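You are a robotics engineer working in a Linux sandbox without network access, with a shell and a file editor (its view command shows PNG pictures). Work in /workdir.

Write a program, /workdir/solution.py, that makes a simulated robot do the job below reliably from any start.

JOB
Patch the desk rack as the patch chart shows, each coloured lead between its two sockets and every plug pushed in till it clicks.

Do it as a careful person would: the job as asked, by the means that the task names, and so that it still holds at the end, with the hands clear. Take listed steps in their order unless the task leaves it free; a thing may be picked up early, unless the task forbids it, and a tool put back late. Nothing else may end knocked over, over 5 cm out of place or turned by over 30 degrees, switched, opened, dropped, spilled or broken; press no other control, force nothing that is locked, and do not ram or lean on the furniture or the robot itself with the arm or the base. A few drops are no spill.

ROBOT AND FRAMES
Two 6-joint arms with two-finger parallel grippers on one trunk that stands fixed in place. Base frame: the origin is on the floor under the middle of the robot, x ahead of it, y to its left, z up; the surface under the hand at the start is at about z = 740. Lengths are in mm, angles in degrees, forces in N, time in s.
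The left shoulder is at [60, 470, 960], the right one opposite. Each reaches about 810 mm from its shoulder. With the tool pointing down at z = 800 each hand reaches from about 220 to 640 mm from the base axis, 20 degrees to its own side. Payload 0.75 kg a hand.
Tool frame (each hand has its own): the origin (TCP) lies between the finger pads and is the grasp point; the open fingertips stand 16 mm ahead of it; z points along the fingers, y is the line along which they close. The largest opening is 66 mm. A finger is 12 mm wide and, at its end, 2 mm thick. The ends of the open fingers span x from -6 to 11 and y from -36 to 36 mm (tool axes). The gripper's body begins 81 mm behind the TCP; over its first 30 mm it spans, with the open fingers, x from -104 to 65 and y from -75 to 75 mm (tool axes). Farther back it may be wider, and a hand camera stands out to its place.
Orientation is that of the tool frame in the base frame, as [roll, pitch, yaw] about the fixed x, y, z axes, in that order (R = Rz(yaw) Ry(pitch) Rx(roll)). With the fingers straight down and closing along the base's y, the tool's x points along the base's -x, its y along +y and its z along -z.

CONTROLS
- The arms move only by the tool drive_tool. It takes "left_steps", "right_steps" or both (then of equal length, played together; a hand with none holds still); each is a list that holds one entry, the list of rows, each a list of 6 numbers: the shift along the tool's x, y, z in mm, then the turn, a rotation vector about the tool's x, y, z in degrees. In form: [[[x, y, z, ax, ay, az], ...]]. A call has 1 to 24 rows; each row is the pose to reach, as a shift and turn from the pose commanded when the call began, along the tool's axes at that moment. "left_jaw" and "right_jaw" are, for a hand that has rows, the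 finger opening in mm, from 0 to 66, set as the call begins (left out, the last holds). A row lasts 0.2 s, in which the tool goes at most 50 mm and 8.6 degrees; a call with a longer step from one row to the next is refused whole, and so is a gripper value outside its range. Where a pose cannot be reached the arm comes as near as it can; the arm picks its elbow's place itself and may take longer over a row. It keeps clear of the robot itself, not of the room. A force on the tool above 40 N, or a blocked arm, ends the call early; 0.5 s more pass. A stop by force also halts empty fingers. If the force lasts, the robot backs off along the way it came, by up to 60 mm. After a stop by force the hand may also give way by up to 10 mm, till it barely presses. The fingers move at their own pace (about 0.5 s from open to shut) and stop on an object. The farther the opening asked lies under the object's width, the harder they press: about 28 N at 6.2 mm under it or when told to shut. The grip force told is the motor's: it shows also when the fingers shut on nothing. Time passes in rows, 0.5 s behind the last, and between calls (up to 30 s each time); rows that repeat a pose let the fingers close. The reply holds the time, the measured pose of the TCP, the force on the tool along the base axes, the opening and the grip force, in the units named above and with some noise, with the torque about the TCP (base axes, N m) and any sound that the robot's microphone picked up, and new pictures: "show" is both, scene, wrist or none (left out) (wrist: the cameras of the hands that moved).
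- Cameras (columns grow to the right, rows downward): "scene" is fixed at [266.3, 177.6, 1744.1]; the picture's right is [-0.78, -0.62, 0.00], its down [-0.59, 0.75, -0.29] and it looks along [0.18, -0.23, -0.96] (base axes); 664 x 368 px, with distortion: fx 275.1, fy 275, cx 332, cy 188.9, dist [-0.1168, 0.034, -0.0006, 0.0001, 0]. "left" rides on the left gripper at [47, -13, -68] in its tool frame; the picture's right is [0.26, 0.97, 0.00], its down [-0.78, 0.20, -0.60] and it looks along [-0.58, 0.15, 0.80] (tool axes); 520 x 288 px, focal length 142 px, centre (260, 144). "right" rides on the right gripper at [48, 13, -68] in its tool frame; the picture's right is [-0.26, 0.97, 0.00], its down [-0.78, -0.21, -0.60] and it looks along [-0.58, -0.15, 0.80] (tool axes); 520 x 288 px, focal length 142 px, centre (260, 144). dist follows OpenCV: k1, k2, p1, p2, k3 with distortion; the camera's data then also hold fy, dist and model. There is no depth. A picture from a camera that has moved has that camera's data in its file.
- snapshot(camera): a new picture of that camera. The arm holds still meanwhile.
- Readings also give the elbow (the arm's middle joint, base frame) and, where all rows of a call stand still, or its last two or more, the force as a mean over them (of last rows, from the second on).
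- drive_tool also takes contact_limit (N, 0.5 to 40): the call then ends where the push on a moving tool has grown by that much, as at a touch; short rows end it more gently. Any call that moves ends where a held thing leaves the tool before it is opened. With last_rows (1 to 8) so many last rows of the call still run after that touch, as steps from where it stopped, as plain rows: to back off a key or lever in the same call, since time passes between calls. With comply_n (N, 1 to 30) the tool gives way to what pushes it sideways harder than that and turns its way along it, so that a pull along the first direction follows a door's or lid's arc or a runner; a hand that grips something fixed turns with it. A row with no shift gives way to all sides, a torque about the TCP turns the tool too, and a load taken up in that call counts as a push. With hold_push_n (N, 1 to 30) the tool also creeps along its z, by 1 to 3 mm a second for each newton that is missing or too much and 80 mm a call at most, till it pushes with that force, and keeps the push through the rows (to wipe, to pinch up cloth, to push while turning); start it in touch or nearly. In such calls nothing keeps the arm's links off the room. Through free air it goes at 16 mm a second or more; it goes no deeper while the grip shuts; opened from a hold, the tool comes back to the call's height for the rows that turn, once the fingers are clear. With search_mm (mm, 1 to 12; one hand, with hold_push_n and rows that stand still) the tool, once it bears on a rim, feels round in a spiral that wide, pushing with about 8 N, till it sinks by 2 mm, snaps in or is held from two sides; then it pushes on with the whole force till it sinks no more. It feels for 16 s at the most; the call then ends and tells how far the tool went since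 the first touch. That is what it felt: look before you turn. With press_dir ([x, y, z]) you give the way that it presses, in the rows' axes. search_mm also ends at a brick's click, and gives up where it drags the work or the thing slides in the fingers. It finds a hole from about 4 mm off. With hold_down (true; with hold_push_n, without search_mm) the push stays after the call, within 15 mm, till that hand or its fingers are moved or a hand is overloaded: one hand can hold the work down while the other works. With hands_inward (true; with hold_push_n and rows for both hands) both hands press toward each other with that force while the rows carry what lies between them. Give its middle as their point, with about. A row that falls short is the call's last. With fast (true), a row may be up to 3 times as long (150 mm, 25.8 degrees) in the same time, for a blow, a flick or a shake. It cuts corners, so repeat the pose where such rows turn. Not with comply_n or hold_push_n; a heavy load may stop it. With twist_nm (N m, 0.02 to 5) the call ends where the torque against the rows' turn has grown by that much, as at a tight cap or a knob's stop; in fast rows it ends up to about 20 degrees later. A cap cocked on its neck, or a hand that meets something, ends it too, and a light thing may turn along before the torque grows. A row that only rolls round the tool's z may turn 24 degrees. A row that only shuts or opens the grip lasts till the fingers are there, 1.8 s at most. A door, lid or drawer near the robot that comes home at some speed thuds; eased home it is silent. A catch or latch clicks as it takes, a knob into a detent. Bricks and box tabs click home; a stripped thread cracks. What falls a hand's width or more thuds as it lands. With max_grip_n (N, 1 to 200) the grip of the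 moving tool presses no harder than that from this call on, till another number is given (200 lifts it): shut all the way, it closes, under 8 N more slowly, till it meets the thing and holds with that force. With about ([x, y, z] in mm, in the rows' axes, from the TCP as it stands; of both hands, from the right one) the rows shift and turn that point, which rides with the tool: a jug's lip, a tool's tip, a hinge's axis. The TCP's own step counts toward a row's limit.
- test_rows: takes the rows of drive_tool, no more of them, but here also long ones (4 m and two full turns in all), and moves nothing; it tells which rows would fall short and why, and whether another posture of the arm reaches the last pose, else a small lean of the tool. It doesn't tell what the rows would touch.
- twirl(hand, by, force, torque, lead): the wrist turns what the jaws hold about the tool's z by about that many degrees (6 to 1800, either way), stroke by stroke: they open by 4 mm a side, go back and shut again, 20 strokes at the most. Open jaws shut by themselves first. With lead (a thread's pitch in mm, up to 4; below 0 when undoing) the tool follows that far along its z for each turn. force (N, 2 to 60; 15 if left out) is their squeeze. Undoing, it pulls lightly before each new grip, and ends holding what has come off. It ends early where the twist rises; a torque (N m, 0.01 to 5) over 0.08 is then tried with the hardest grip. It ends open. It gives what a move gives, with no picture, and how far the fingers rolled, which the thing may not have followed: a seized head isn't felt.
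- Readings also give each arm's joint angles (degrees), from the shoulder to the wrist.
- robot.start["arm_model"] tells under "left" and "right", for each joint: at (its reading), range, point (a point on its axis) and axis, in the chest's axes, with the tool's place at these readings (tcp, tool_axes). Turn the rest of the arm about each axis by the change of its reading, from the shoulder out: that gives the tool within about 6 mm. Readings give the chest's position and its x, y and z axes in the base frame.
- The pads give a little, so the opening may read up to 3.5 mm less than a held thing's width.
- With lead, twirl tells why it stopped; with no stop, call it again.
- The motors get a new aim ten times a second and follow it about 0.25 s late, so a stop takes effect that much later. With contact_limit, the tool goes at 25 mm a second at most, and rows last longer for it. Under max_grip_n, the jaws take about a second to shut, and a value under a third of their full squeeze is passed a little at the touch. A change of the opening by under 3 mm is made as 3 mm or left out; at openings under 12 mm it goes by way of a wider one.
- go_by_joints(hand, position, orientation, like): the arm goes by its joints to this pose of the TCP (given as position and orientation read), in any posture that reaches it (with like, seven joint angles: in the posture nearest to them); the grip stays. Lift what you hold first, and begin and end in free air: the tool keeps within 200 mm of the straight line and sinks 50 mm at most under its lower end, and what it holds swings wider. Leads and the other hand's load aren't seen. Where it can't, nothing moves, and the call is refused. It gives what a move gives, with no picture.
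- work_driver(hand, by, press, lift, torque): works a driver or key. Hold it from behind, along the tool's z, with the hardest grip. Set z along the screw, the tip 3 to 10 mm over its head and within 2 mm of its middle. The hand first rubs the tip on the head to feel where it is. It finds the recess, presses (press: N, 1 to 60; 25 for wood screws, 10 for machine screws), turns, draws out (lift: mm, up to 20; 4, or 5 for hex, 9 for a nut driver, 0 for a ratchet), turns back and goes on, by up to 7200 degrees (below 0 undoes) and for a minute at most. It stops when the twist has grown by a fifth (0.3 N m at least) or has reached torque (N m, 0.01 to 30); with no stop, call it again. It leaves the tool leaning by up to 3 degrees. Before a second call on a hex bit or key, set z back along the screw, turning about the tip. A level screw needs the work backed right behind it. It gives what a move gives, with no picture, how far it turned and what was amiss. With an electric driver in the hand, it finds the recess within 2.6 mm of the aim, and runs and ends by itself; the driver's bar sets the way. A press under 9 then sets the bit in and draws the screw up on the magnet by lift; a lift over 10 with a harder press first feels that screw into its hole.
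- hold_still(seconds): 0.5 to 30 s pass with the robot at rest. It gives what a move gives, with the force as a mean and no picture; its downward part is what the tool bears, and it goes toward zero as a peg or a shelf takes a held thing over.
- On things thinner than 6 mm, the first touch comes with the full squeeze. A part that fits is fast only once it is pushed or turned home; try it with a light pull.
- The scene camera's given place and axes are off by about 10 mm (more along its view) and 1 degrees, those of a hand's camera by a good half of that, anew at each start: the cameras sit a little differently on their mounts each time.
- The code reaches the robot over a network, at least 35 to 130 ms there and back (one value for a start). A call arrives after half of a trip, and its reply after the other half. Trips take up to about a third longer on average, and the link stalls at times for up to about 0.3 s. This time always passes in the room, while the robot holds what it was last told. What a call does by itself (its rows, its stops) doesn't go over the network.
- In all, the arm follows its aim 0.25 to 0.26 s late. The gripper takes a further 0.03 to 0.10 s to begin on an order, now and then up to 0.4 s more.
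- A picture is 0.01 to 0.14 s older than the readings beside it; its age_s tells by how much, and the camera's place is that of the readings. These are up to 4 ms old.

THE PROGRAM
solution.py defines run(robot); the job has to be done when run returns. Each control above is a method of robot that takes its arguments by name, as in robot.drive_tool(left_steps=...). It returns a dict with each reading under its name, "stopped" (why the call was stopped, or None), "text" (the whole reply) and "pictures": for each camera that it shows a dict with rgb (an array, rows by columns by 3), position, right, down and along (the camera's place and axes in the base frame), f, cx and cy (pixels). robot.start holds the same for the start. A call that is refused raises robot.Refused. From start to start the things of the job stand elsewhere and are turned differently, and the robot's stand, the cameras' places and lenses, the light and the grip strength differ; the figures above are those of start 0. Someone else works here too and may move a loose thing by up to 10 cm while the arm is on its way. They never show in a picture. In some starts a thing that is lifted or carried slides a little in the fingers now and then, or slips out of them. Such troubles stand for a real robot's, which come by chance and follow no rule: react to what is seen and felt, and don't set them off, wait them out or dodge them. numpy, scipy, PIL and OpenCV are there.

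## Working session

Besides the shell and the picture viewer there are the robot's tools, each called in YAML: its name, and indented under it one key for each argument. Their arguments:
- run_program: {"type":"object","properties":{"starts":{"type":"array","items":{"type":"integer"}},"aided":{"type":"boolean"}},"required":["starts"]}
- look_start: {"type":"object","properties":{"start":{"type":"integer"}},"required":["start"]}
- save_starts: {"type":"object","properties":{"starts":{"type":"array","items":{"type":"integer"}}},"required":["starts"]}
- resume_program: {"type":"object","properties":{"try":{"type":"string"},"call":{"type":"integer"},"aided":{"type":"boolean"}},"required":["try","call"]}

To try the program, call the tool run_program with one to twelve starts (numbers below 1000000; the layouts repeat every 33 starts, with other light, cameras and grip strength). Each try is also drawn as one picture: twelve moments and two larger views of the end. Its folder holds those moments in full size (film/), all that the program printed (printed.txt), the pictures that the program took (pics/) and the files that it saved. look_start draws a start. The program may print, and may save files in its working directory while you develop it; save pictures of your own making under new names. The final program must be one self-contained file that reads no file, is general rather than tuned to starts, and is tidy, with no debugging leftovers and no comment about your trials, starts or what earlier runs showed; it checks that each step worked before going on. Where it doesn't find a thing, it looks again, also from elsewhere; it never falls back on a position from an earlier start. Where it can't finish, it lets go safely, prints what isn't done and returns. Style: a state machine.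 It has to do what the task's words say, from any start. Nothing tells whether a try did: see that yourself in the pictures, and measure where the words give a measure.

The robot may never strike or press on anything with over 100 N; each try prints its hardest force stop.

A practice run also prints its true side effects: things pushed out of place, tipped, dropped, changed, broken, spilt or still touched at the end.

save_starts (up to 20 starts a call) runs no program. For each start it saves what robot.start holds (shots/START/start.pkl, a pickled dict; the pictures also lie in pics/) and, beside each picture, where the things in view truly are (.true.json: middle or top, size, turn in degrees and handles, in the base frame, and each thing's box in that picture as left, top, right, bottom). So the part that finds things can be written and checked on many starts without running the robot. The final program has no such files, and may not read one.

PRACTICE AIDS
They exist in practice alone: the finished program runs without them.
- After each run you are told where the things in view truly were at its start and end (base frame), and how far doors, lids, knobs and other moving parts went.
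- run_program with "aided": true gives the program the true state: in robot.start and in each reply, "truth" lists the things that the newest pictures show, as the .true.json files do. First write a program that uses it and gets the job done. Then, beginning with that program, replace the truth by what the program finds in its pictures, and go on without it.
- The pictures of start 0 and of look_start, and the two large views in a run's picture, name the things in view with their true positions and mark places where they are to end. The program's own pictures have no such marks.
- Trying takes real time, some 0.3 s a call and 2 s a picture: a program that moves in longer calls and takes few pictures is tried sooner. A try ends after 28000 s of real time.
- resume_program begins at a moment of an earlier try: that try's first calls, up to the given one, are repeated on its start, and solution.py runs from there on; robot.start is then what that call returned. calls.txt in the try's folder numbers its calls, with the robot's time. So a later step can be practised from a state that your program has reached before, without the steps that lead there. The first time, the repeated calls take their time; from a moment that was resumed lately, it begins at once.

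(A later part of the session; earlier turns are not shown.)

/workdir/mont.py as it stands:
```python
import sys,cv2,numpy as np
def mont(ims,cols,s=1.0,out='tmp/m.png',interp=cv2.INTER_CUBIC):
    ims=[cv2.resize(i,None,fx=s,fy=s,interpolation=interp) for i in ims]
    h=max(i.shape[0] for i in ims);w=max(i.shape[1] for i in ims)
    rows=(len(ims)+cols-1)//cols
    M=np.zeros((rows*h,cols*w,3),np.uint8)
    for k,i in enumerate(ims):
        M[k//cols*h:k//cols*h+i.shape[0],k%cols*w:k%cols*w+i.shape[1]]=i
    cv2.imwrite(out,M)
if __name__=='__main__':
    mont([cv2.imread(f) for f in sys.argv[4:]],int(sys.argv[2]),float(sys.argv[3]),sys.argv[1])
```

```bash
cd /workdir; cat src/c_rack.py src/g_kinematics.py; cat dev.py xarm.py
```

```text
# ---------------------------------------------------------------- the rack
# Desk frame: origin on the desk under the middle of the rack's face, x into the rack, y to the left.

RACK = dict(top=70.0, foot=6.0, depth=60.0, b1=141.0, b2=279.0, b3=390.0, pitch=8.0, v0=11.5, v1=47.0,
            inset=6.0, gap=2.0, c1=210.0, c2=335.0, s0=12.0, s1=64.0, sx=-0.5)
MODULE_PAINTS = ("red", "white", "blue", "green", "cream")
VENT_COUNTS = (10, 13, 31, 13, 10)
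SOCKET_Y = np.array([360, 310, 244, 176, 100, 50, 0, -50, -100, -176, -244, -310, -360], float)
SOCKET_Z = 34.0
STEP, VENT, VENT_END, SCREW, SEAM = range(5)


def rack_edges(m=RACK):
    """Points on the rack's edges: place, direction along and across the edge, kind and group."""
    seams = np.array([m["b3"], m["b2"], m["b1"], -m["b1"], -m["b2"], -m["b3"]])
    centres = (m["c2"], m["c1"], 0, -m["c1"], -m["c2"])
    rows = []

    def add(points, along, across, kind):
        group = rows[-1][-1] + 1 if rows else 0
        rows.extend([*point, *along, *across, kind, group] for point in points)

    for k, count in enumerate(VENT_COUNTS):
        ys = np.linspace(seams[k] - 10, seams[k + 1] + 10, count * 3 // 2)
        add([(0, y, m["top"]) for y in ys], Y, X, STEP)
        add([(m["depth"], y, m["top"]) for y in ys], Y, X, STEP)
        add([(0, y, m["foot"]) for y in ys], Y, Z, STEP)
        vents = centres[k] + (np.arange(count) - (count - 1) / 2) * m["pitch"]
        add([(x, y, m["top"]) for y in vents for x in (17, 29, 41)], X, Y, VENT)
        add([(m["v0"], y, m["top"]) for y in vents], Y, X, VENT_END)
        add([(m["v1"], y, m["top"]) for y in vents], Y, X, VENT_END)
        ends = (seams[k] - m["inset"] - (k > 0), seams[k + 1] + m["inset"] + (k < 4))
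        screws = [(m["sx"], y, z) for y in ends for z in (m["s0"], m["s1"])]
        add(screws, Y, Z, SCREW)
        add(screws, Z, Y, SCREW)
        if k:
            add([(x, seams[k], m["top"]) for x in np.linspace(5, 55, 9)], X, Y, SEAM)
            add([(0, seams[k], z) for z in np.linspace(14, 62, 7)], Z, Y, SEAM)
    rows = np.array(rows)
    return rows[:, :3], rows[:, 3:6], rows[:, 6:9], rows[:, 9].astype(int), rows[:, 10].astype(int)


def rack_patches():
    """Points on and round the rack, with the paint that each has."""
    m = RACK
    seams = np.array([m["b3"], m["b2"], m["b1"], -m["b1"], -m["b2"], -m["b3"]])
    rows = []
    for k, name in enumerate(MODULE_PAINTS):
        left, right, paint = seams[k], seams[k + 1], PAINT[name]
        for y in np.linspace(left - 6, right + 6, int((left - right) / 16)):
            rows += [(x, y, m["top"], paint) for x in (5, 55)]
            rows += [(0, y, z, paint) for z in (11, 24)]
            rows += [(x, y, 0, PAINT["wood"]) for x in (-8, -20)]
            rows += [(m["depth"] + x, y, m["top"], PAINT["wood"]) for x in (5, 12)]
        for y in (left - 4, left - 12, right + 4, right + 12):
            rows += [(x, y, m["top"], paint) for x in np.linspace(6, 54, 5)]
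            rows += [(0, y, z, paint) for z in np.linspace(18, 56, 4)]
    for y in (m["b3"] + 6, -m["b3"] - 6):
        rows += [(x, y, m["top"] + 2, PAINT["wood"]) for x in np.linspace(0, 60, 10)]
    rows = np.array(rows)
    return rows[:, :3], rows[:, 3].astype(int)


RACK_EDGES = rack_edges()
RACK_PATCHES = rack_patches()


def swarm_pixels(picture, camera, steps, points):
    """Pixels of the points for each of a batch of small moves of the camera."""
    turns = Rotation.from_rotvec(np.radians(steps[:, 3:])).as_matrix() @ camera.R
    return picture.pixel((points - (camera.p + steps[:, :3])[:, None]) @ turns)


def match_rack_colours(picture, camera, spread):
    """The camera pose near the given one from which the rack's colours agree best, and how well."""
    points, paints = RACK_PATCHES
    uv = picture.project(camera, points)
    near = (np.abs(uv - picture.centre) < picture.size / 2 + 40).all(1)
    points, paints = points[near], paints[near]
    if len(points) < 30:
        return camera, 0.0
    weight = np.minimum(np.linalg.norm(points - camera.p, axis=1), 400.0) ** -1
    weight /= weight.mean()

    def score(steps):
        uv = swarm_pixels(picture, camera, steps, points)
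        seen = picture.free(uv, 0) * weight
        agree = (picture.paint_at(paints, uv) * seen).sum(1) / (seen.sum(1) + 20)
        return agree - 0.002 * ((steps / spread) ** 2).sum(1)

    step, value = best_of_swarm(score, spread)
    return camera.moved(step), value


def match_rack_outline(picture, camera, spread, reach=14):
    """The camera pose near the given one that puts the rack's outline on the picture's edges."""
    points, along, _, kind, _ = RACK_EDGES
    uv = picture.project(camera, points)
    use = np.isin(kind, (STEP, SEAM)) & picture.free(uv, 0)
    if use.sum() < 20:
        return camera
    points, uv, kind = points[use], uv[use], kind[use]
    tangent = unit(picture.project(camera, points + along[use]) - uv)
    normal = tangent[:, ::-1] * [1, -1]
    grid = uv[:, None] + np.arange(-reach - 1, reach + 2)[:, None] * normal[:, None]
    colour = sum(sample(picture.rgb, grid + k * tangent[:, None]) for k in (-4, -2, 0, 2, 4)) / 5
    colour = np.log(colour + 20.0)
    strength = np.tanh(np.linalg.norm(colour[:, 2:] - colour[:, :-2], axis=2) / 0.3) * picture.free(grid[:, 1:-1], 0)
    strength = (strength - strength.mean(1, keepdims=True)) * np.where(kind == SEAM, 1.5, 1.0)[:, None]
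    slope = np.stack([((picture.project(camera.moved(0.01 * e), points) - uv) * normal).sum(1) * 100
                      for e in np.eye(6)], 1)
    root = np.linalg.cholesky(np.linalg.inv(np.diag(np.asarray(spread) ** -2.0) + slope.T @ slope / len(slope) / 12))
    table = np.pad(cv2.GaussianBlur(strength.astype(np.float32), (7, 1), 1.0), ((0, 0), (1, 1)))

    def score(rows):
        column = np.clip(np.rint(rows @ root.T @ slope.T) + reach + 1, 0, 2 * reach + 2).astype(int)
        return table[np.arange(len(table)), column].mean(1) - 0.001 * (rows ** 2).sum(1)

    return camera.moved(root @ best_of_swarm(score, np.ones(6), 12, 800)[0])


def measure_rack_edges(picture, camera, reach, kinds, edges=None):
    """Edge points of the rack found near where the camera pose expects them."""
    points, along, across, kind, group = edges or RACK_EDGES
    uv = picture.project(camera, points)
    tangent = picture.project(camera, points + along) - uv
    sideways = picture.project(camera, points + across) - uv
    normal = unit(tangent)[:, ::-1] * [1, -1]
    normal[kind == VENT_END] = unit(sideways)[kind == VENT_END]
    scale = np.abs((normal * sideways).sum(1))
    least = np.array([0.1, 0.55, 0.5, 0.4, 0.2])[kind]
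    use = np.isin(kind, kinds) & picture.free(uv, reach + 2) & (scale > least)
    use &= (kind != VENT_END) | (np.linalg.norm(tangent, axis=1) > 0.8)
    use &= (points[:, 0] < 1) | (camera.p[2] > RACK["top"] + 10)
    index = np.flatnonzero(use)
    if len(index) < 10:
        return index[:0], uv[:0], normal[:0], scale[:0]
    uv, normal, kind = uv[index], normal[index], kind[index]
    offset, strength = find_edges(picture, uv, normal, reach, np.isin(kind, (VENT, SCREW)), group[index],
                                  np.where(np.isin(kind, (VENT_END, SCREW)), 0.3, 1.0))
    good = strength > 5
    spread = edge_spread(strength) * np.array([1.3, 1.0, 1.5, 0.8, 2.0])[kind]
    return index[good], (uv + offset[:, None] * normal)[good], normal[good], spread[good]


def fit_rack_edges(picture, camera, spread):
    """Refine a camera pose on the rack's edges. Returns it, its covariance and the edges that agree."""
    prior, step, cover, agreeing = camera, np.zeros(6), np.diag(np.square(spread)), 0
    coarse, fine = (STEP, SEAM), (STEP, SEAM, VENT, VENT_END, SCREW)
    for reach, kinds in ((3, coarse), (2, coarse), (2, fine), (1.5, fine), (1.5, fine)):
        index, found, normal, error = measure_rack_edges(picture, prior.moved(step), reach, kinds)
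        if len(index) < 20:
            return prior, cover, 0
        points = RACK_EDGES[0][index]
        step, cover, residual = robust_fit(
            lambda s: ((picture.project(prior.moved(s), points) - found) * normal).sum(1) / error,
            step, 1.5, spread)
        agreeing = int((np.abs(residual * error) < 0.6).sum())
    return prior.moved(step), cover, agreeing


# ---------------------------------------------------------------- the arms' kinematics

JOINTS = [0, 1, 3, 4, 5, 6]
FLANGE = np.array([[0.0, 0, 1], [0, 1, 0], [-1, 0, 0]])


def tool_axes(yaw=0.0, lean=30.0, roll=0.0):
    """Fingers down and leaning forward along the heading, the camera on top, rolled about the heading."""
    return rot(yaw * Z) @ rot(roll * X) @ rot(-lean * Y) @ np.diag([1.0, -1, -1])


class Kinematics:
    """A shoulder that turns and nods, an elbow and a three-axis wrist; the right arm mirrors the left."""

    def __init__(self, start, hand):
        model = start["arm_model"][hand]
        chest = Pose(start["chest position"], np.array(start["chest axes"]).T)
        shoulder, elbow, wrist, tcp = chest([model["point"][1], model["point"][3], model["point"][5], model["tcp"]])
        self.side = 1.0 if hand == "left" else -1.0
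        self.mirror = np.diag([1.0, self.side, 1.0])
        self.shoulder = shoulder
        self.upper, self.fore, self.palm = np.linalg.norm([elbow - shoulder, wrist - elbow, tcp - wrist], axis=1)
        self.crook = np.degrees(np.arccos((elbow - shoulder)[2] / self.upper)) - model["at"][1]
        self.low, self.high = np.array(model["range"])[JOINTS].T

    def chain(self, q):
        """The tool's pose, and each joint's axis and a point on it."""
        turn = rot(-q[0] * Z)
        elbow = self.upper * turn @ rot((q[1] + self.crook) * Y) @ Z
        fore = turn @ rot((q[1] + q[2] - 90) * Y)
        wrist = elbow + self.fore * fore[:, 0]
        twist = fore @ rot(-q[3] * X)
        palm = twist @ rot(q[4] * Y)
        tool = self.mirror @ palm @ rot(-q[5] * X) @ FLANGE @ self.mirror
        axes = self.side * np.array([-Z, turn[:, 1], turn[:, 1], -fore[:, 0], twist[:, 1], -palm[:, 0]]) @ self.mirror
        points = np.array([0 * Z, 0 * Z, elbow, wrist, wrist, wrist]) @ self.mirror + self.shoulder
        return Pose(points[-1] + self.palm * tool[:, 2], tool), axes, points

    def pose(self, q):
        return self.chain(q)[0]

    def jacobian(self, q, point=None):
        """Shift (mm) of a point on the tool and turn (degrees) for each degree of each joint."""
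        pose, axes, points = self.chain(q)
        lever = (pose.p if point is None else point) - points
        return np.vstack([np.radians(np.cross(axes, lever)).T, axes.T])

    def solve(self, pose, bent=1):
        """Joint angles for a pose with the wrist bent to the given side, or None if it is out of reach."""
        wrist = self.mirror @ (pose.p - self.palm * pose.R[:, 2] - self.shoulder)
        span = np.linalg.norm(wrist)
        if span >= self.upper + self.fore:
            return None
        at_shoulder = np.degrees(np.arccos((self.upper ** 2 + span ** 2 - self.fore ** 2) / (2 * self.upper * span)))
        bend = np.degrees(np.arccos((span ** 2 - self.upper ** 2 - self.fore ** 2) / (2 * self.upper * self.fore)))
        q = np.array([np.degrees(np.arctan2(-wrist[1], wrist[0])),
                      np.degrees(np.arccos(wrist[2] / span)) - at_shoulder - self.crook, bend + self.crook, 0, 0, 0])
        fore = rot(-q[0] * Z) @ rot((q[1] + q[2] - 90) * Y)
        rest = fore.T @ self.mirror @ pose.R @ self.mirror @ FLANGE.T
        q[3] = -np.degrees(np.arctan2(bent * rest[1, 0], -bent * rest[2, 0]))
        q[4] = bent * np.degrees(np.arccos(np.clip(rest[0, 0], -1, 1)))
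        last = (rot(-q[3] * X) @ rot(q[4] * Y)).T @ rest
        q[5] = -np.degrees(np.arctan2(last[2, 1], last[1, 1]))
        return q

    def follow(self, pose, q):
        """Joint angles near q for a pose; close to the straight wrist, it gives up a little orientation."""
        start, q = np.array(q, float), np.array(q, float)
        weight = np.array([1, 1, 1, 2, 2, 2.0])
        for _ in range(12):
            jacobian = self.jacobian(q) * weight[:, None]
            error = pose.minus(self.pose(q)) * weight
            step = np.linalg.solve(jacobian.T @ jacobian + 2e-3 * np.eye(6), jacobian.T @ error + 2e-3 * (start - q))
            q = np.clip(q + step * min(1.0, 20.0 / (np.abs(step).max() + 1e-9)), self.low + 3, self.high - 3)
            if np.abs(step).max() < 0.005:
                break
        return q

    def place(self, point, q):
        """Joint angles that bring the TCP to a point with the wrist's angles as in q."""
        q = np.array(q, float)
        for _ in range(12):
            jacobian = self.jacobian(q)[:3, :3]
            step = np.linalg.solve(jacobian.T @ jacobian + 0.05 * np.eye(3), jacobian.T @ (point - self.pose(q).p))
            q[:3] += step * min(1.0, 15.0 / (np.abs(step).max() + 1e-9))
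            q[2] = max(q[2], self.crook + 8)
            if np.abs(step).max() < 0.005:
                break
        return q

import glob,pickle,time,json,sys
for _f in sorted(glob.glob('/workdir/src/*.py')): exec(compile(open(_f).read(),_f,'exec'))
from mont import mont
np.set_printoptions(suppress=True,precision=2,linewidth=170)
def bgr(pic,s=1):
    return cv2.resize(np.clip(pic.rgb[...,::-1],0,255).astype(np.uint8),None,fx=s,fy=s,interpolation=cv2.INTER_CUBIC)
def dots(im,uv,s,col=(255,0,255),r=1):
    for u in np.asarray(uv).reshape(-1,2):
        if np.abs(u).max()<5000: cv2.circle(im,tuple(np.rint(((u+.5)*s-.5)*16).astype(int)),int(r*16),col,-1,cv2.LINE_AA,4)
def rectify(pic,cam,o,a,b,w,h,img=None):
    i,j=np.meshgrid(np.arange(w),np.arange(h))
    uv=pic.project(cam,np.array(o,float)+i[...,None]*np.array(a,float)+j[...,None]*np.array(b,float))
    return cv2.remap(pic.rgb if img is None else img,uv.astype(np.float32),None,cv2.INTER_CUBIC),pic.free(uv)
import pickle
LOG=[]
def read_pose(rep,h): return Pose(rep[h+'_position'],Rotation.from_euler('xyz',rep[h+'_orientation'],degrees=True).as_matrix())
class XArm:
    def __init__(s,robot,h):
        s.r=robot;s.h=h;s.k=Kinematics(robot.start,h); s.rep=robot.start; s.read(); s.aim=s.q.copy()
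    def read(s):
        s.pose=read_pose(s.rep,s.h); s.q=s.k.follow(s.pose,np.array(s.rep[s.h+'_joint angles'])[JOINTS])
    def play(s,qs,tag='',jaw=None,**kw):
        qs=list(qs)
        while qs:
            part,qs=qs[:24],qs[24:]; o=s.k.pose(s.aim).inv(); rows=[]
            for q in part:
                d=o@s.k.pose(q); rows.append([float(v) for v in (*d.p,*unrot(d.R))])
            k=dict(kw)
            if jaw is not None: k[s.h+'_jaw']=jaw
            if qs: k.pop('show',None)
            s.rep=s.r.drive_tool(**{s.h+'_steps':[rows]},**k); s.read(); s.aim=np.array(part[-1])
            LOG.append(dict(tag=tag,h=s.h,aim=s.aim.copy(),q=s.q.copy(),rep=s.rep))
            if s.rep['stopped'] or 'out of reach' in s.rep['text']:
                print(tag,'STOP',s.rep['stopped'],[l for l in s.rep['text'].split('\n') if 'reach' in l]); s.aim=s.q.copy(); break
        return s.rep
    def route(s,q1,pace=40):
        q0=s.aim; a,b=s.k.pose(q0).p,s.k.pose(q1).p
        n=int(max(1,np.linalg.norm(b-a)/pace,np.abs(q1-q0).max()/7))+1
        while True:
            qs=[s.k.place(a+(b-a)*t,q0+(q1-q0)*t) for t in np.arange(1,n+1)/n]
            P=[s.k.pose(q) for q in [q0]+qs]
            if max(np.linalg.norm(y.minus(x)[3:]) for x,y in zip(P,P[1:]))<8: return qs
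            n=int(n*1.2)+1
    def go(s,p,R,tag='',bent=1,hold=0,**kw):
        q=s.k.solve(Pose(p,R),bent); assert q is not None,(tag,p)
        return s.play(s.route(q)+[q]*hold,tag,**kw)
def save(): pickle.dump(LOG,open('log.pkl','wb'))
```

```bash
cd /workdir; cat exp3.py; cat mont.py; python -c "
import pickle
L=pickle.load(open('runs/007_start10/log.pkl','rb'))
for i,e in enumerate(L):
    if e['rep'].get('pictures'): print(i,e['tag'],e['h'],list(e['rep']['pictures']), e['rep'][e['h']+'_gripper_width'], e['rep'][e['h']+'_position'])
print(L[0]['rep'].keys()); print(L[-1]['rep']['text'])
"; cat shots/0/pics/*scene*.true.json | head -c 2500
```

```text
def run(robot):
    LOG.append(dict(tag='start',h=None,rep=robot.start))
    A={h:XArm(robot,h) for h in HANDS}
    B=np.array([.25,.95,-.5,.4,-.4,-.4])
    try:
        for h in HANDS: a=A[h];s=a.k.side; a.go([330,s*400,950],tool_axes(0,20),'park')
        for h in HANDS:
            a=A[h];s=a.k.side
            a.go([400,s*470,860],tool_axes(s*30,10),'fingerpose')
            for w in (66,50,36,26,14,4): a.play([a.aim]*3,'finger',jaw=w,show='wrist')
            for p,yaw,lean,roll in (((420,250,900),0,55,0),((430,50,900),0,55,-10),((440,150,850),0,45,0),((420,330,820),20,40,0),((380,100,860),-20,45,0),
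                                    ((470,0,830),0,40,-25),((470,150,800),0,32,0),((480,280,790),0,32,0),((490,60,790),0,32,-20),((490,-40,790),0,32,-35)):
                a.go(np.array(p)*[1,s,1],tool_axes(s*yaw,lean,s*roll),'cal',show='wrist',jaw=14,hold=2)
            a.go([420,s*250,850],tool_axes(0,30),'x')
            a.go([420,s*280,830],tool_axes(-s*50,30),'neg',bent=-1,show='wrist')
            a.go([420,s*280,800],tool_axes(-s*30,30,s*8),'neg2',bent=1,show='wrist')
            if h=='left':
              for n,amp in enumerate((np.linspace(1.8,.4,8),np.linspace(2.5,.5,12),np.repeat(np.linspace(1.6,.6,6),2))):
                for d in ([0,0,30],[0,0,-20],[-30,0,0],[10,20,0]):
                    p=np.array([480,180,800.]); a.go(p+d,tool_axes(),'pre'); q=a.k.solve(Pose(p,tool_axes()))
                    sg=(-1.)**(np.arange(len(amp))//(2 if n==2 else 1))
                    a.play(a.route(q)+[q+B*m*k for m,k in zip(amp,sg)]+[q],f'dither{n}')
              a.play([q]*5,'dither-hold')
              for d in ([0,0,30],[0,0,-20],[-30,0,0],[10,20,0]):
                    a.go(p+d,tool_axes(),'pre'); a.go(p,tool_axes(),'plain')
                    for k in range(3): a.play([a.aim]*5,'creep')
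              a.go([520,130,790],tool_axes(),'prepush',jaw=0)
              for k in range(14):
                a.go([530+6*k,130,790],tool_axes(),'push',hold=2,show='wrist' if k%3==1 else 'none')
                if a.rep['stopped'] or np.linalg.norm(a.rep['left_ft_force'])>26: break
              a.go([490,130,800],tool_axes(),'back')
            a.go([330,s*400,950],tool_axes(0,20),'park')
    finally: save()
import sys,cv2,numpy as np
def mont(ims,cols,s=1.0,out='tmp/m.png',interp=cv2.INTER_CUBIC):
    ims=[cv2.resize(i,None,fx=s,fy=s,interpolation=interp) for i in ims]
    h=max(i.shape[0] for i in ims);w=max(i.shape[1] for i in ims)
    rows=(len(ims)+cols-1)//cols
    M=np.zeros((rows*h,cols*w,3),np.uint8)
    for k,i in enumerate(ims):
        M[k//cols*h:k//cols*h+i.shape[0],k%cols*w:k%cols*w+i.shape[1]]=i
    cv2.imwrite(out,M)
if __name__=='__main__':
    mont([cv2.imread(f) for f in sys.argv[4:]],int(sys.argv[2]),float(sys.argv[3]),sys.argv[1])
{"time_s": 0.0, "things": [{"name": "red patch lead", "centre": [356.0, 104.0, 744.0], "corners": [[314.0, 154.0, 743.0], [296.0, 80.0, 743.0], [430.0, 59.0, 747.0], [442.0, 110.0, 747.0]], "top_z": 747.0, "box": [300, 227, 337, 255]}, {"name": "red patch plug", "centre": [482.0, 100.0, 747.0], "size": [14.0, 14.0, 82.0], "yaw": -104.0, "tilt": 90, "foot_top_z": [740.0, 754.0], "box": [288, 210, 302, 229]}, {"name": "red patch plug", "centre": [469.0, 49.0, 747.0], "size": [14.0, 14.0, 82.0], "yaw": -104.0, "tilt": 90, "foot_top_z": [740.0, 754.0], "box": [299, 203, 310, 217]}, {"name": "yellow patch lead", "centre": [345.0, 232.0, 744.0], "corners": [[312.0, 287.0, 743.0], [282.0, 217.0, 743.0], [411.0, 176.0, 747.0], [431.0, 224.0, 747.0]], "top_z": 747.0, "box": [282, 247, 311, 293]}, {"name": "yellow patch plug", "centre":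 [469.0, 208.0, 747.0], "size": [14.0, 14.0, 82.0], "yaw": -113.0, "tilt": 90, "foot_top_z": [740.0, 754.0], "box": [272, 234, 283, 255]}, {"name": "yellow patch plug", "centre": [449.0, 160.0, 747.0], "size": [14.0, 14.0, 82.0], "yaw": -113.0, "tilt": 90, "foot_top_z": [740.0, 754.0], "box": [285, 227, 297, 248]}, {"name": "blue patch lead", "centre": [362.0, -219.0, 744.0], "corners": [[313.0, -177.0, 743.0], [308.0, -252.0, 743.0], [443.0, -251.0, 747.0], [447.0, -199.0, 747.0]], "top_z": 747.0, "box": [351, 156, 389, 191]}, {"name": "blue patch plug", "centre": [488.0, -202.0, 747.0], "size": [14.0, 14.0, 82.0], "yaw": -94.0, "tilt": 90, "foot_top_z": [740.0, 754.0], "box": [336, 152, 352, 166]}, {"name": "blue patch plug", "centre": [484.0, -254.0, 747.0], "size": [14.0, 14.0, 82.0], "yaw": -94.0, "tilt": 90, "foot_top_z": [740.0, 754.0], "box": [345, 143, 361, 157]}, {"name": "white patch lead", "centre": [343.0, -17.0, 744.0], "corners": [[317.0, 42.0, 743.0], [279.0, -23.0, 743.0], [401.0, -81.0, 747.0], [428.0, -36.0, 747.0]], "top_z": 747.0, "box": [342, 196, 360, 237]}, {"name": "white patch plug", "centre": [463.0, -57.0, 747.0], "size": [14.0, 14.0, 82.0], "yaw": -120.0, "tilt": 90, "foot_top_z": [740.0, 754.0], "box": [321, 180, 327, 192]}, {"name": "white patch plug", "centre": [437.0, -102.0, 747.0], "size": [14.0, 14.0, 82.0], "yaw": -120.0, "tilt": 90, "foot_top_z": [740.0, 754.0], "box": [334, 175, 340, 187]}, {"name": "green patch lead", "centre": [356.0, -354.0, 744.0], "corners": [[440.0, -330.0, 747.0], [305.0, -315.0, 743.0], [303.0, -391.0, 743.0], [438.0, -382.0, 747.0]], "top_z": 747.0, "box": [374, 134, 409Traceback (most recent call last):
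  File "<string>", line 5, in <module>
    if e['rep'].get('pictures'): print(i,e['tag'],e['h'],list(e['rep']['pictures']), e['rep'][e['h']+'_gripper_width'], e['rep'][e['h']+'_position'])
                                                                                              ~~~~~~^~~~~~~~~~~~~~~~~
TypeError: unsupported operand type(s) for +: 'NoneType' and 'str'
```

View /workdir/start0/pics/000_scene.png

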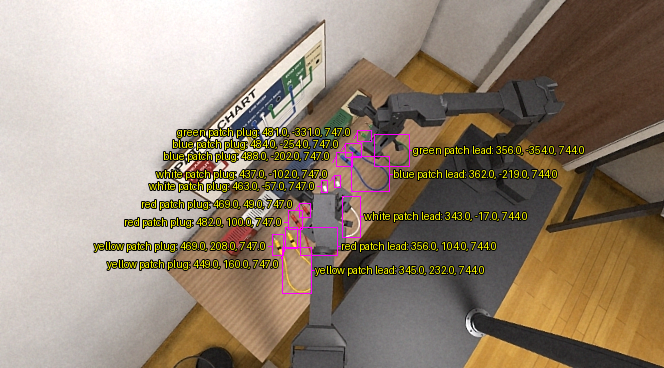

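```bash
cd /workdir; cat > v4.py <<'E'
from dev import *
L=pickle.load(open('runs/007_start10/log.pkl','rb'))
F=[];C=[]
for i,e in enumerate(L[1:],1):
    if e['rep'].get('pictures'):
        h=e['h'];print(i,e['tag'],h,e['rep'][h+'_gripper_width'],e['rep'][h+'_position'],end=' | ')
        im=e['rep']['pictures'][h]['rgb'][...,::-1]
        if e['tag']=='finger':F.append(im)
        if e['tag']=='cal' and h=='left':C.append(im)
mont(F,3,1,'tmp/m.png'); mont(C,3,1,'tmp/m2.png')
print(L[-1]['rep'].keys()); print(L[-1]['rep']['text'])
E
python v4.py
```

```text
6 finger left 65.9 [396.7, 466.5, 860.2] | 7 finger left 50.0 [397.3, 466.4, 860.6] | 8 finger left 35.9 [398.0, 466.9, 860.7] | 9 finger left 25.9 [398.4, 466.4, 860.8] | 10 finger left 14.1 [398.8, 467.3, 860.7] | 11 finger left 4.1 [398.9, 466.8, 860.7] | 12 cal left 14.1 [421.8, 249.2, 905.6] | 13 cal left 14.1 [430.2, 51.0, 901.4] | 14 cal left 14.1 [436.2, 150.2, 838.5] | 15 cal left 14.1 [419.3, 327.6, 813.8] | 16 cal left 14.1 [379.8, 101.5, 864.2] | 17 cal left 14.1 [467.9, 0.5, 832.8] | 18 cal left 14.1 [468.8, 148.4, 788.0] | 19 cal left 14.1 [479.1, 278.3, 780.2] | 20 cal left 14.1 [491.8, 60.9, 792.3] | 21 cal left 14.1 [491.2, -36.4, 790.8] | 23 neg left 14.1 [418.0, 277.5, 833.3] | 24 neg2 left 14.1 [418.9, 279.0, 802.7] | 72 push left 0.0 [534.5, 127.3, 792.5] | 78 finger right 65.9 [396.4, -467.1, 858.2] | 79 finger right 50.0 [397.1, -467.3, 858.4] | 80 finger right 35.9 [397.8, -467.5, 858.9] | 81 finger right 25.9 [398.1, -467.2, 858.8] | 82 finger right 14.1 [398.4, -467.1, 858.9] | 83 finger right 4.1 [398.4, -467.0, 858.8] | 84 cal right 14.1 [422.4, -247.6, 905.2] | 85 cal right 14.1 [430.9, -54.0, 901.1] | 86 cal right 14.1 [438.5, -149.2, 841.0] | 87 cal right 14.1 [420.5, -328.5, 813.7] |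 88 cal right 14.1 [378.8, -104.0, 862.1] | 89 cal right 14.1 [467.9, -0.4, 830.9] | 90 cal right 14.1 [468.5, -150.8, 786.3] | 91 cal right 14.1 [477.2, -278.5, 780.8] | 92 cal right 14.1 [490.3, -59.4, 791.5] | 93 cal right 14.1 [490.4, 38.9, 790.3] | 95 neg right 14.1 [417.1, -277.9, 831.9] | 96 neg2 right 14.1 [418.5, -278.4, 802.7] | dict_keys(['stopped', 'text', 'time', 'left_position', 'left_orientation', 'left_ft_force', 'left_moment', 'left_gripper_width', 'left_grasp_force', 'left_joint angles', 'left_elbow', 'right_position', 'right_orientation', 'right_ft_force', 'right_moment', 'right_gripper_width', 'right_grasp_force', 'right_joint angles', 'right_elbow', "right joints allow a turn about the tool's z of", 'chest position', 'chest axes', 'truth', 'pictures'])
time: 189.3
left_position: [329.6, 398.0, 947.6]
left_orientation: [179.5, -19.6, 0.1]
left_ft_force: [2.1, -0.4, -0.2]
left_moment: [0.01, -0.02, 0.0]
left_gripper_width: 0.0
left_grasp_force: 26.1
left_joint angles: [19.2, -22.3, 0.0, 136.8, -8.1, 47.0, -156.3]
left_elbow: [5.0, 489.1, 1260.1]
right_position: [326.4, -398.4, 943.9]
right_orientation: [-180.0, -19.0, 0.4]
right_ft_force: [-0.2, 0.1, -4.3]
right_moment: [0.03, -0.17, 0.03]
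right_gripper_width: 14.1
right_grasp_force: 0.0
right_joint angles: [19.5, -22.1, 0.0, 137.3, -8.4, 47.0, -156.2]
right_elbow: [4.9, -489.1, 1260.1]
right joints allow a turn about the tool's z of: [330.0, -20.0]
chest position: [-0.0, 0.1, 959.9]
chest axes: [[1.0, 0.0, 0.0], [0.0, 1.0, 0.0], [0.0, 0.0, 1.0]]
```

View /workdir/tmp/m.png

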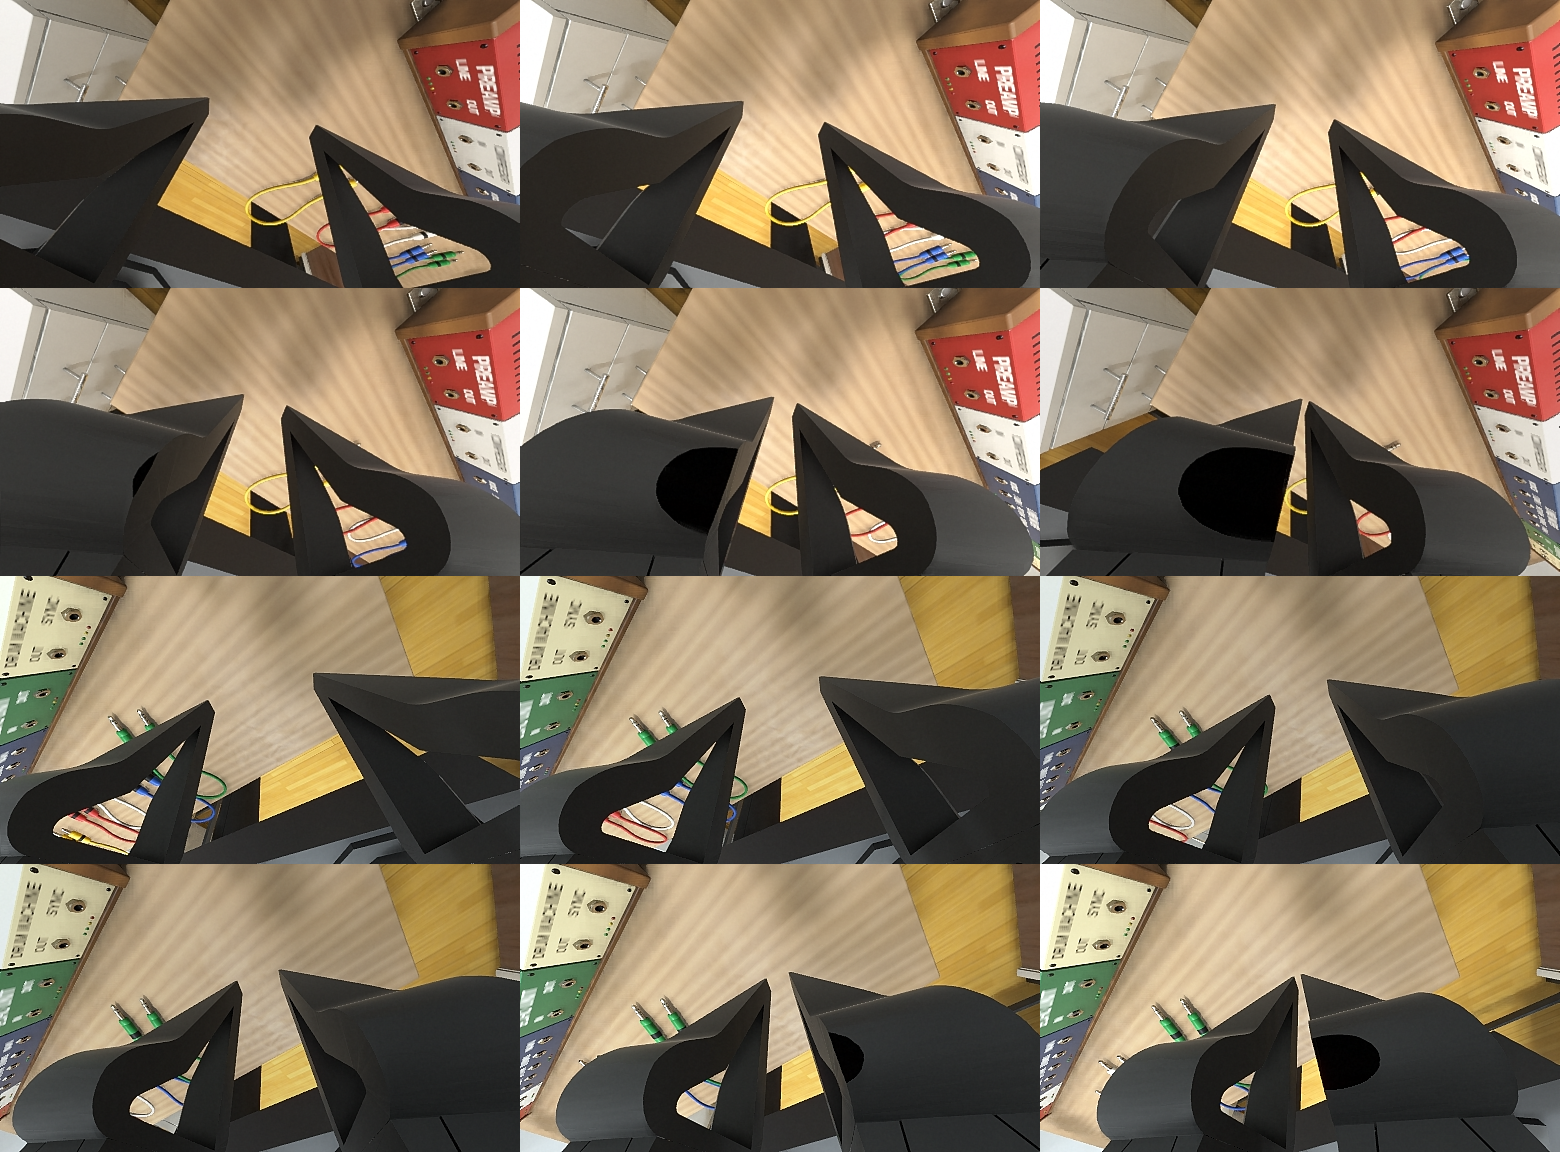

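View /workdir/tmp/m2.png

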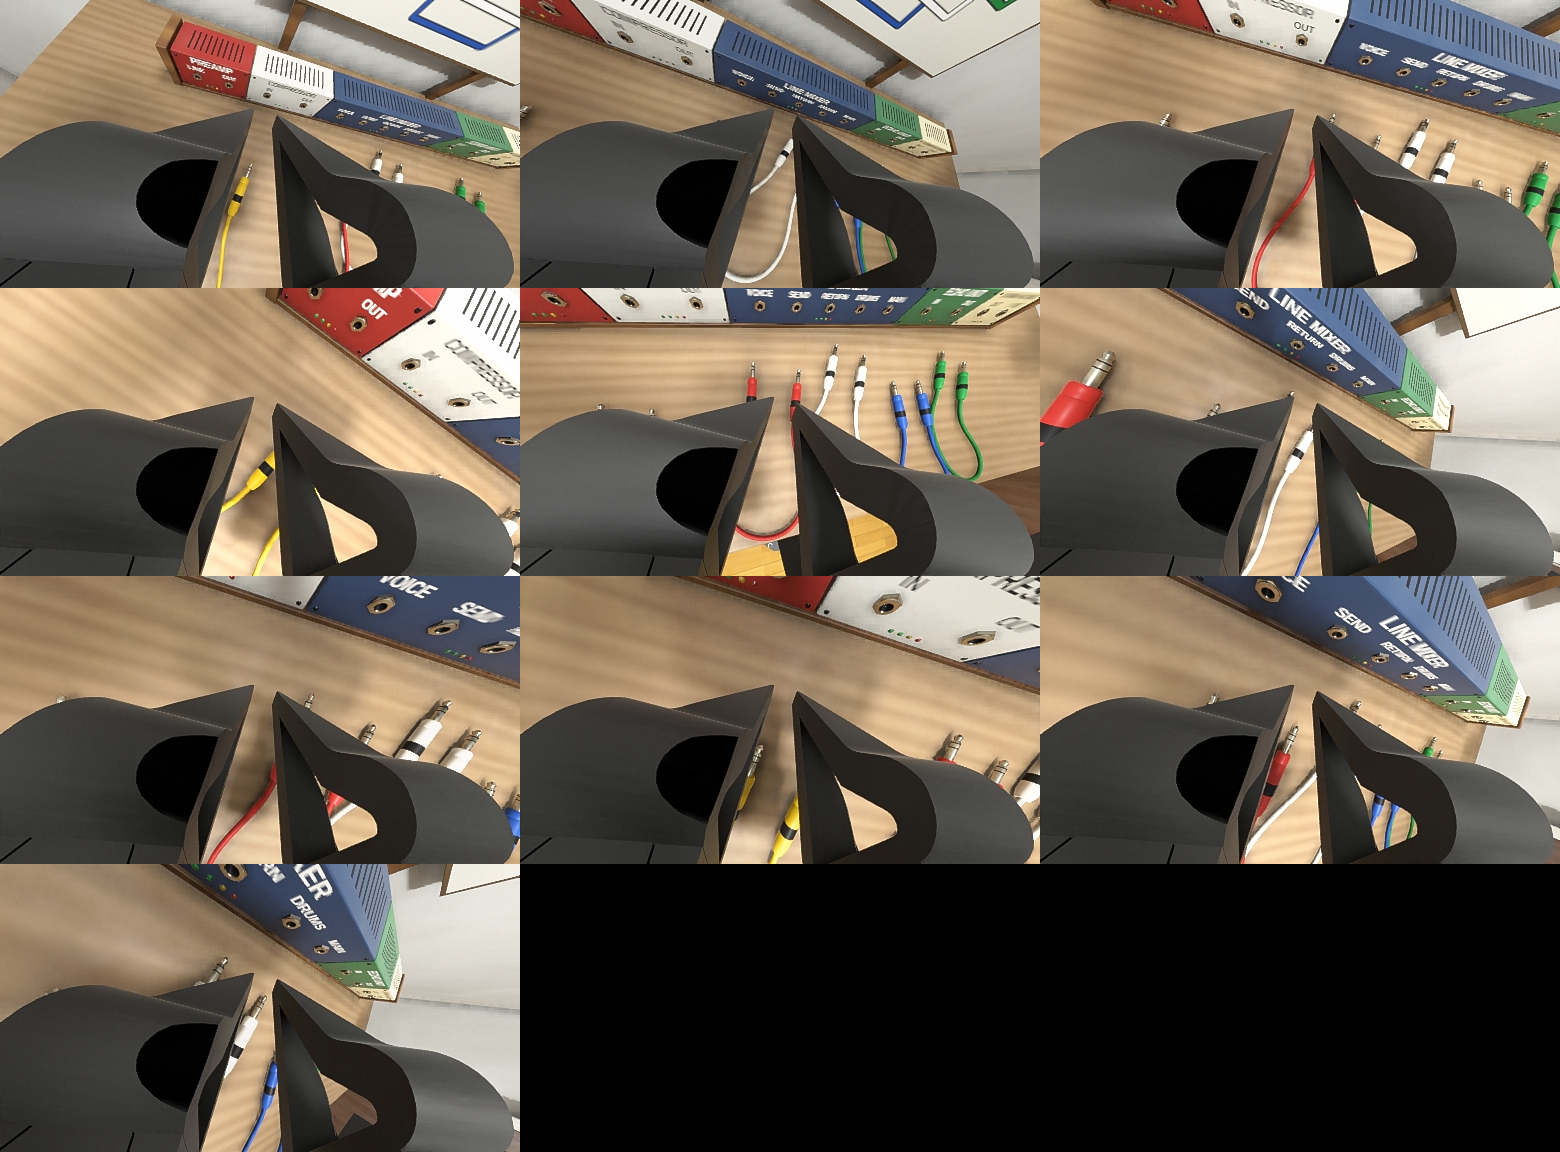

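```bash
cd /workdir; cat > v5.py <<'E'
from dev import *
L=pickle.load(open('runs/007_start10/log.pkl','rb'))
def crop(i,x,y,w=64,h=48):
    e=L[i];return e['rep']['pictures'][e['h']]['rgb'][y:y+h,x:x+w,::-1]
mont([crop(18,350,8),crop(19,335,6),crop(20,200,0),crop(21,260,35),crop(17,5,60,80,64),crop(18,390,118,80,64)],3,6,'tmp/m.png')
mont([L[i]['rep']['pictures'][L[i]['h']]['rgb'][...,::-1] for i in (72,90,91,92)],2,1.4,'tmp/m2.png')
E
python v5.py; cat t1.py
```

```text
from dev import *
V=[];ims=[]
for run in ('004','005'):
  L=pickle.load(open(f'runs/{run}_start0/log.pkl','rb'))
  for i,e in enumerate(L):
    if e['tag'] in('chart','chart2','front') or (run=='005' and i==0): continue
    for k,p in e['rep']['pictures'].items():
        pic=Picture(p); t=time.time()
        if k!='scene': pic.blocked[:]=cv2.dilate(cv2.morphologyEx((pic.paints[PAINT['dark']]>.6).astype(np.uint8),cv2.MORPH_OPEN,np.ones((9,9))),np.ones((7,7)))
        elif i: continue
        cam0=pic.pose.shifted([-557,62,-738]); sp=np.array([12,12,12,2,2,2.])
        cam,v=match_rack_colours(pic,cam0,sp); cam=match_rack_outline(pic,cam,sp); t1=time.time()
        cam2,cov,n=fit_rack_edges(pic,cam,sp)
        print(run,i,k,e['tag'],round(v,2),n,cam2.minus(cam0),cam2.minus(cam),round(t1-t,2))
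        V.append((run,i,k,e,pic,cam2,n))
        im=bgr(pic,2); dots(im,pic.project(cam2,RACK_EDGES[0]),2); pal=np.array([[90,130,170],[0,0,0],[255,255,255],[170,230,230],[0,0,255],[0,255,255],[255,0,0],[0,200,0]]); ims.append(np.hstack([cv2.resize(im[:300],None,fx=.5,fy=.5,interpolation=cv2.INTER_AREA),np.einsum('kij,kc->ijc',pic.paints,pal)[:150].astype(np.uint8)]))
pickle.dump([(a,b,c,d,f,g) for a,b,c,d,e,f,g in V],open('tmp/V.pkl','wb'))
mont([ims[k] for k in (4,10,12,13,19,20,21,22,27,29,30,31)],2,1,'tmp/a.png')
```

View /workdir/tmp/m.png

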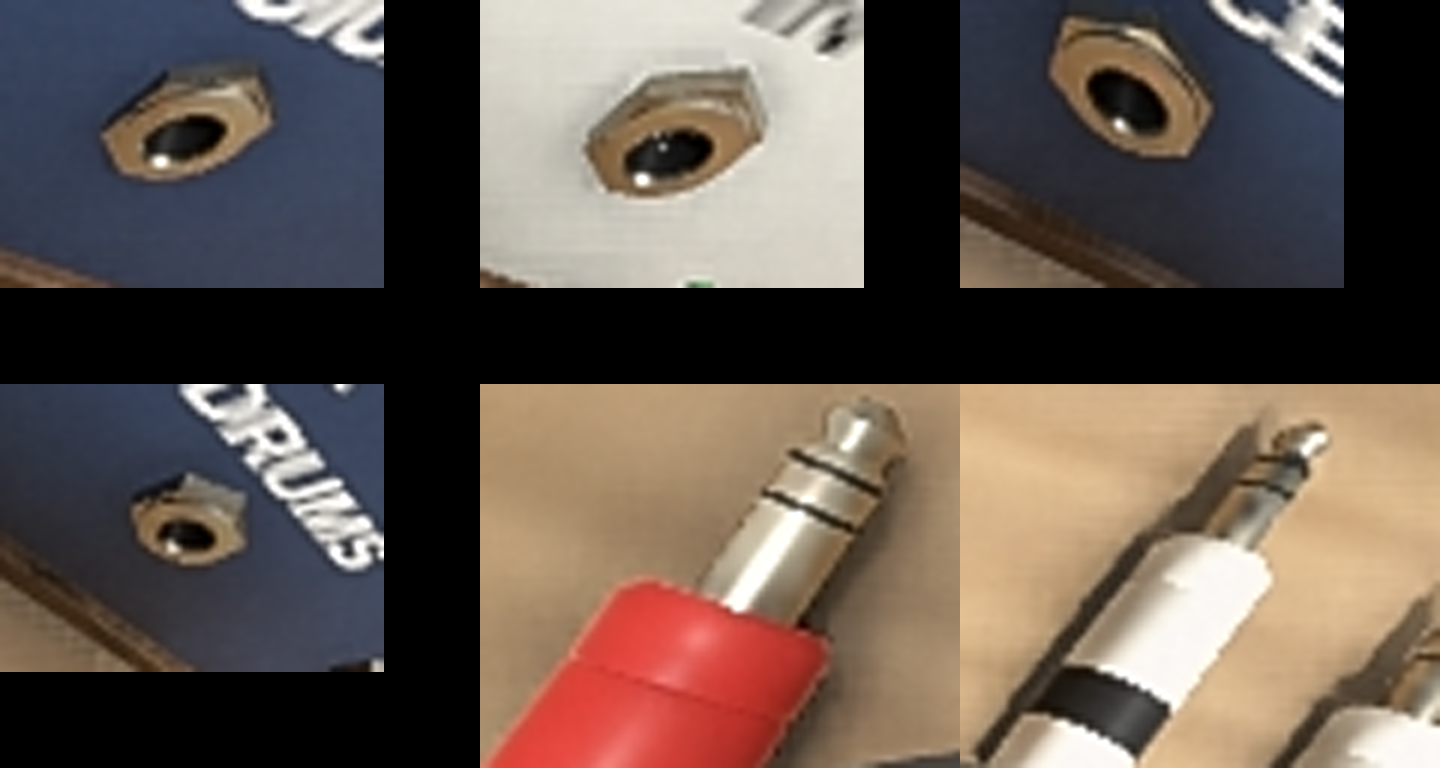

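View /workdir/tmp/m2.png

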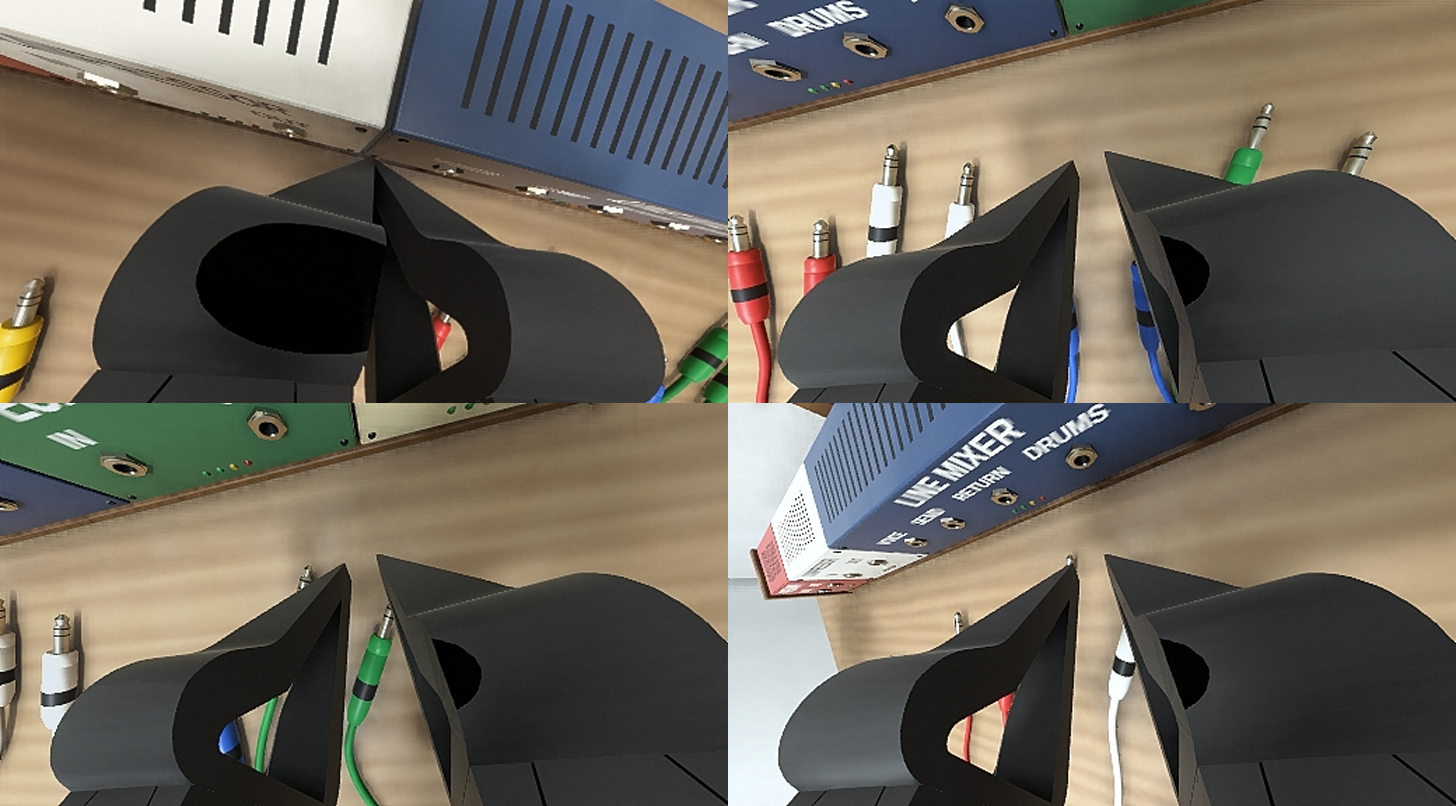

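```bash
cd /workdir; cat f0.py; cat > v6.py <<'E'
from dev import *
L=pickle.load(open('runs/007_start10/log.pkl','rb'))
def crop(i,x,y,w=150,h=90):
    e=L[i];return (255*(e['rep']['pictures'][e['h']]['rgb'][y:y+h,x:x+w,::-1]/255.)**.6).astype(np.uint8)
mont([crop(6,185,90),crop(78,190,90),crop(10,185,90),crop(82,190,90)],2,5,'tmp/m.png')
E
python v6.py
```

```text
from dev import *
from lib0 import R_of
L=pickle.load(open('runs/005_start0/log.pkl','rb'))
M={}
for h in HANDS:
    ps=[];Rs=[]
    for s in range(33):
        d=pickle.load(open(f'shots/{s}/start.pkl','rb'))
        m=Pose(d[h+'_position'],R_of(d[h+'_orientation'])).inv()@Picture(d['pictures'][h]).pose
        ps.append(m.p);Rs.append(m.R)
    M[h]=Pose(np.mean(ps,0),Rotation.from_matrix(Rs).mean().as_matrix()); print(h,M[h].p,np.std(ps,0),unrot(M[h].R),M[h].R.T*100)
# hand-picked silhouette points: (picture, finger sign, edge, u, v) in the enlarged crops
P={(17,'left',66):[(-1,'A',247,92),(-1,'B',248,143),(1,'A',627,183),(1,'B',605,228),(-1,'far',68,478),(1,'far',657,478),(-1,'out',0,111),(1,'out',880,312)],
(19,'left',14):[(-1,'A',404,128),(1,'A',488,150),(1,'B',472,200),(1,'far',487,400),(-1,'out',150,200),(1,'out',785,335),(-1,'far',308,478)],
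(65,'right',66):[(-1,'A',210,182),(-1,'B',235,228),(1,'A',630,72),(1,'B',635,122),(-1,'far',177,478),(1,'far',820,478),(-1,'out',0,302),(1,'out',880,82)],
(69,'right',14.3):[(-1,'A',360,143),(-1,'B',379,200),(1,'A',453,117),(-1,'far',364,478),(-1,'out',0,365),(1,'out',770,207),(1,'near',556,478)]}
pics={k:Picture(L[k[0]]['rep']['pictures'][k[1]]) for k in P}
def res(x):
    a,b,zt,k,k2,m=x[:6];r=[]
    for key,obs in P.items():
        cam=M[key[1]].moved(x[6:12] if key[1]=='left' else x[12:18]); w=key[2]/2
        for s,e,u,v in obs:
            uv=np.array([u/4+149.5,v/4+79.5]); A=np.array([a,s*w,zt]);B=np.array([-b,s*w,zt])
            pr=lambda p:pics[key].project(cam,p)
            if e in 'AB': r+=list(pr(A if e=='A' else B)-uv)
            else:
                p0,d={'far':(B,[-k,0,-1]),'near':(A,[k2,0,-1]),'out':(A,[k2,s*m,-1])}[e]
                t=unit(pr(p0+np.array(d))-pr(p0)); q=uv-pr(p0); r.append(t[0]*q[1]-t[1]*q[0])
    return np.r_[r,x[6:]/np.tile([3,3,3,.5,.5,.5],2)*.3]
o=least_squares(res,np.r_[6,6,16,.25,.25,.5,np.zeros(12)]); print(o.x,o.fun)
```

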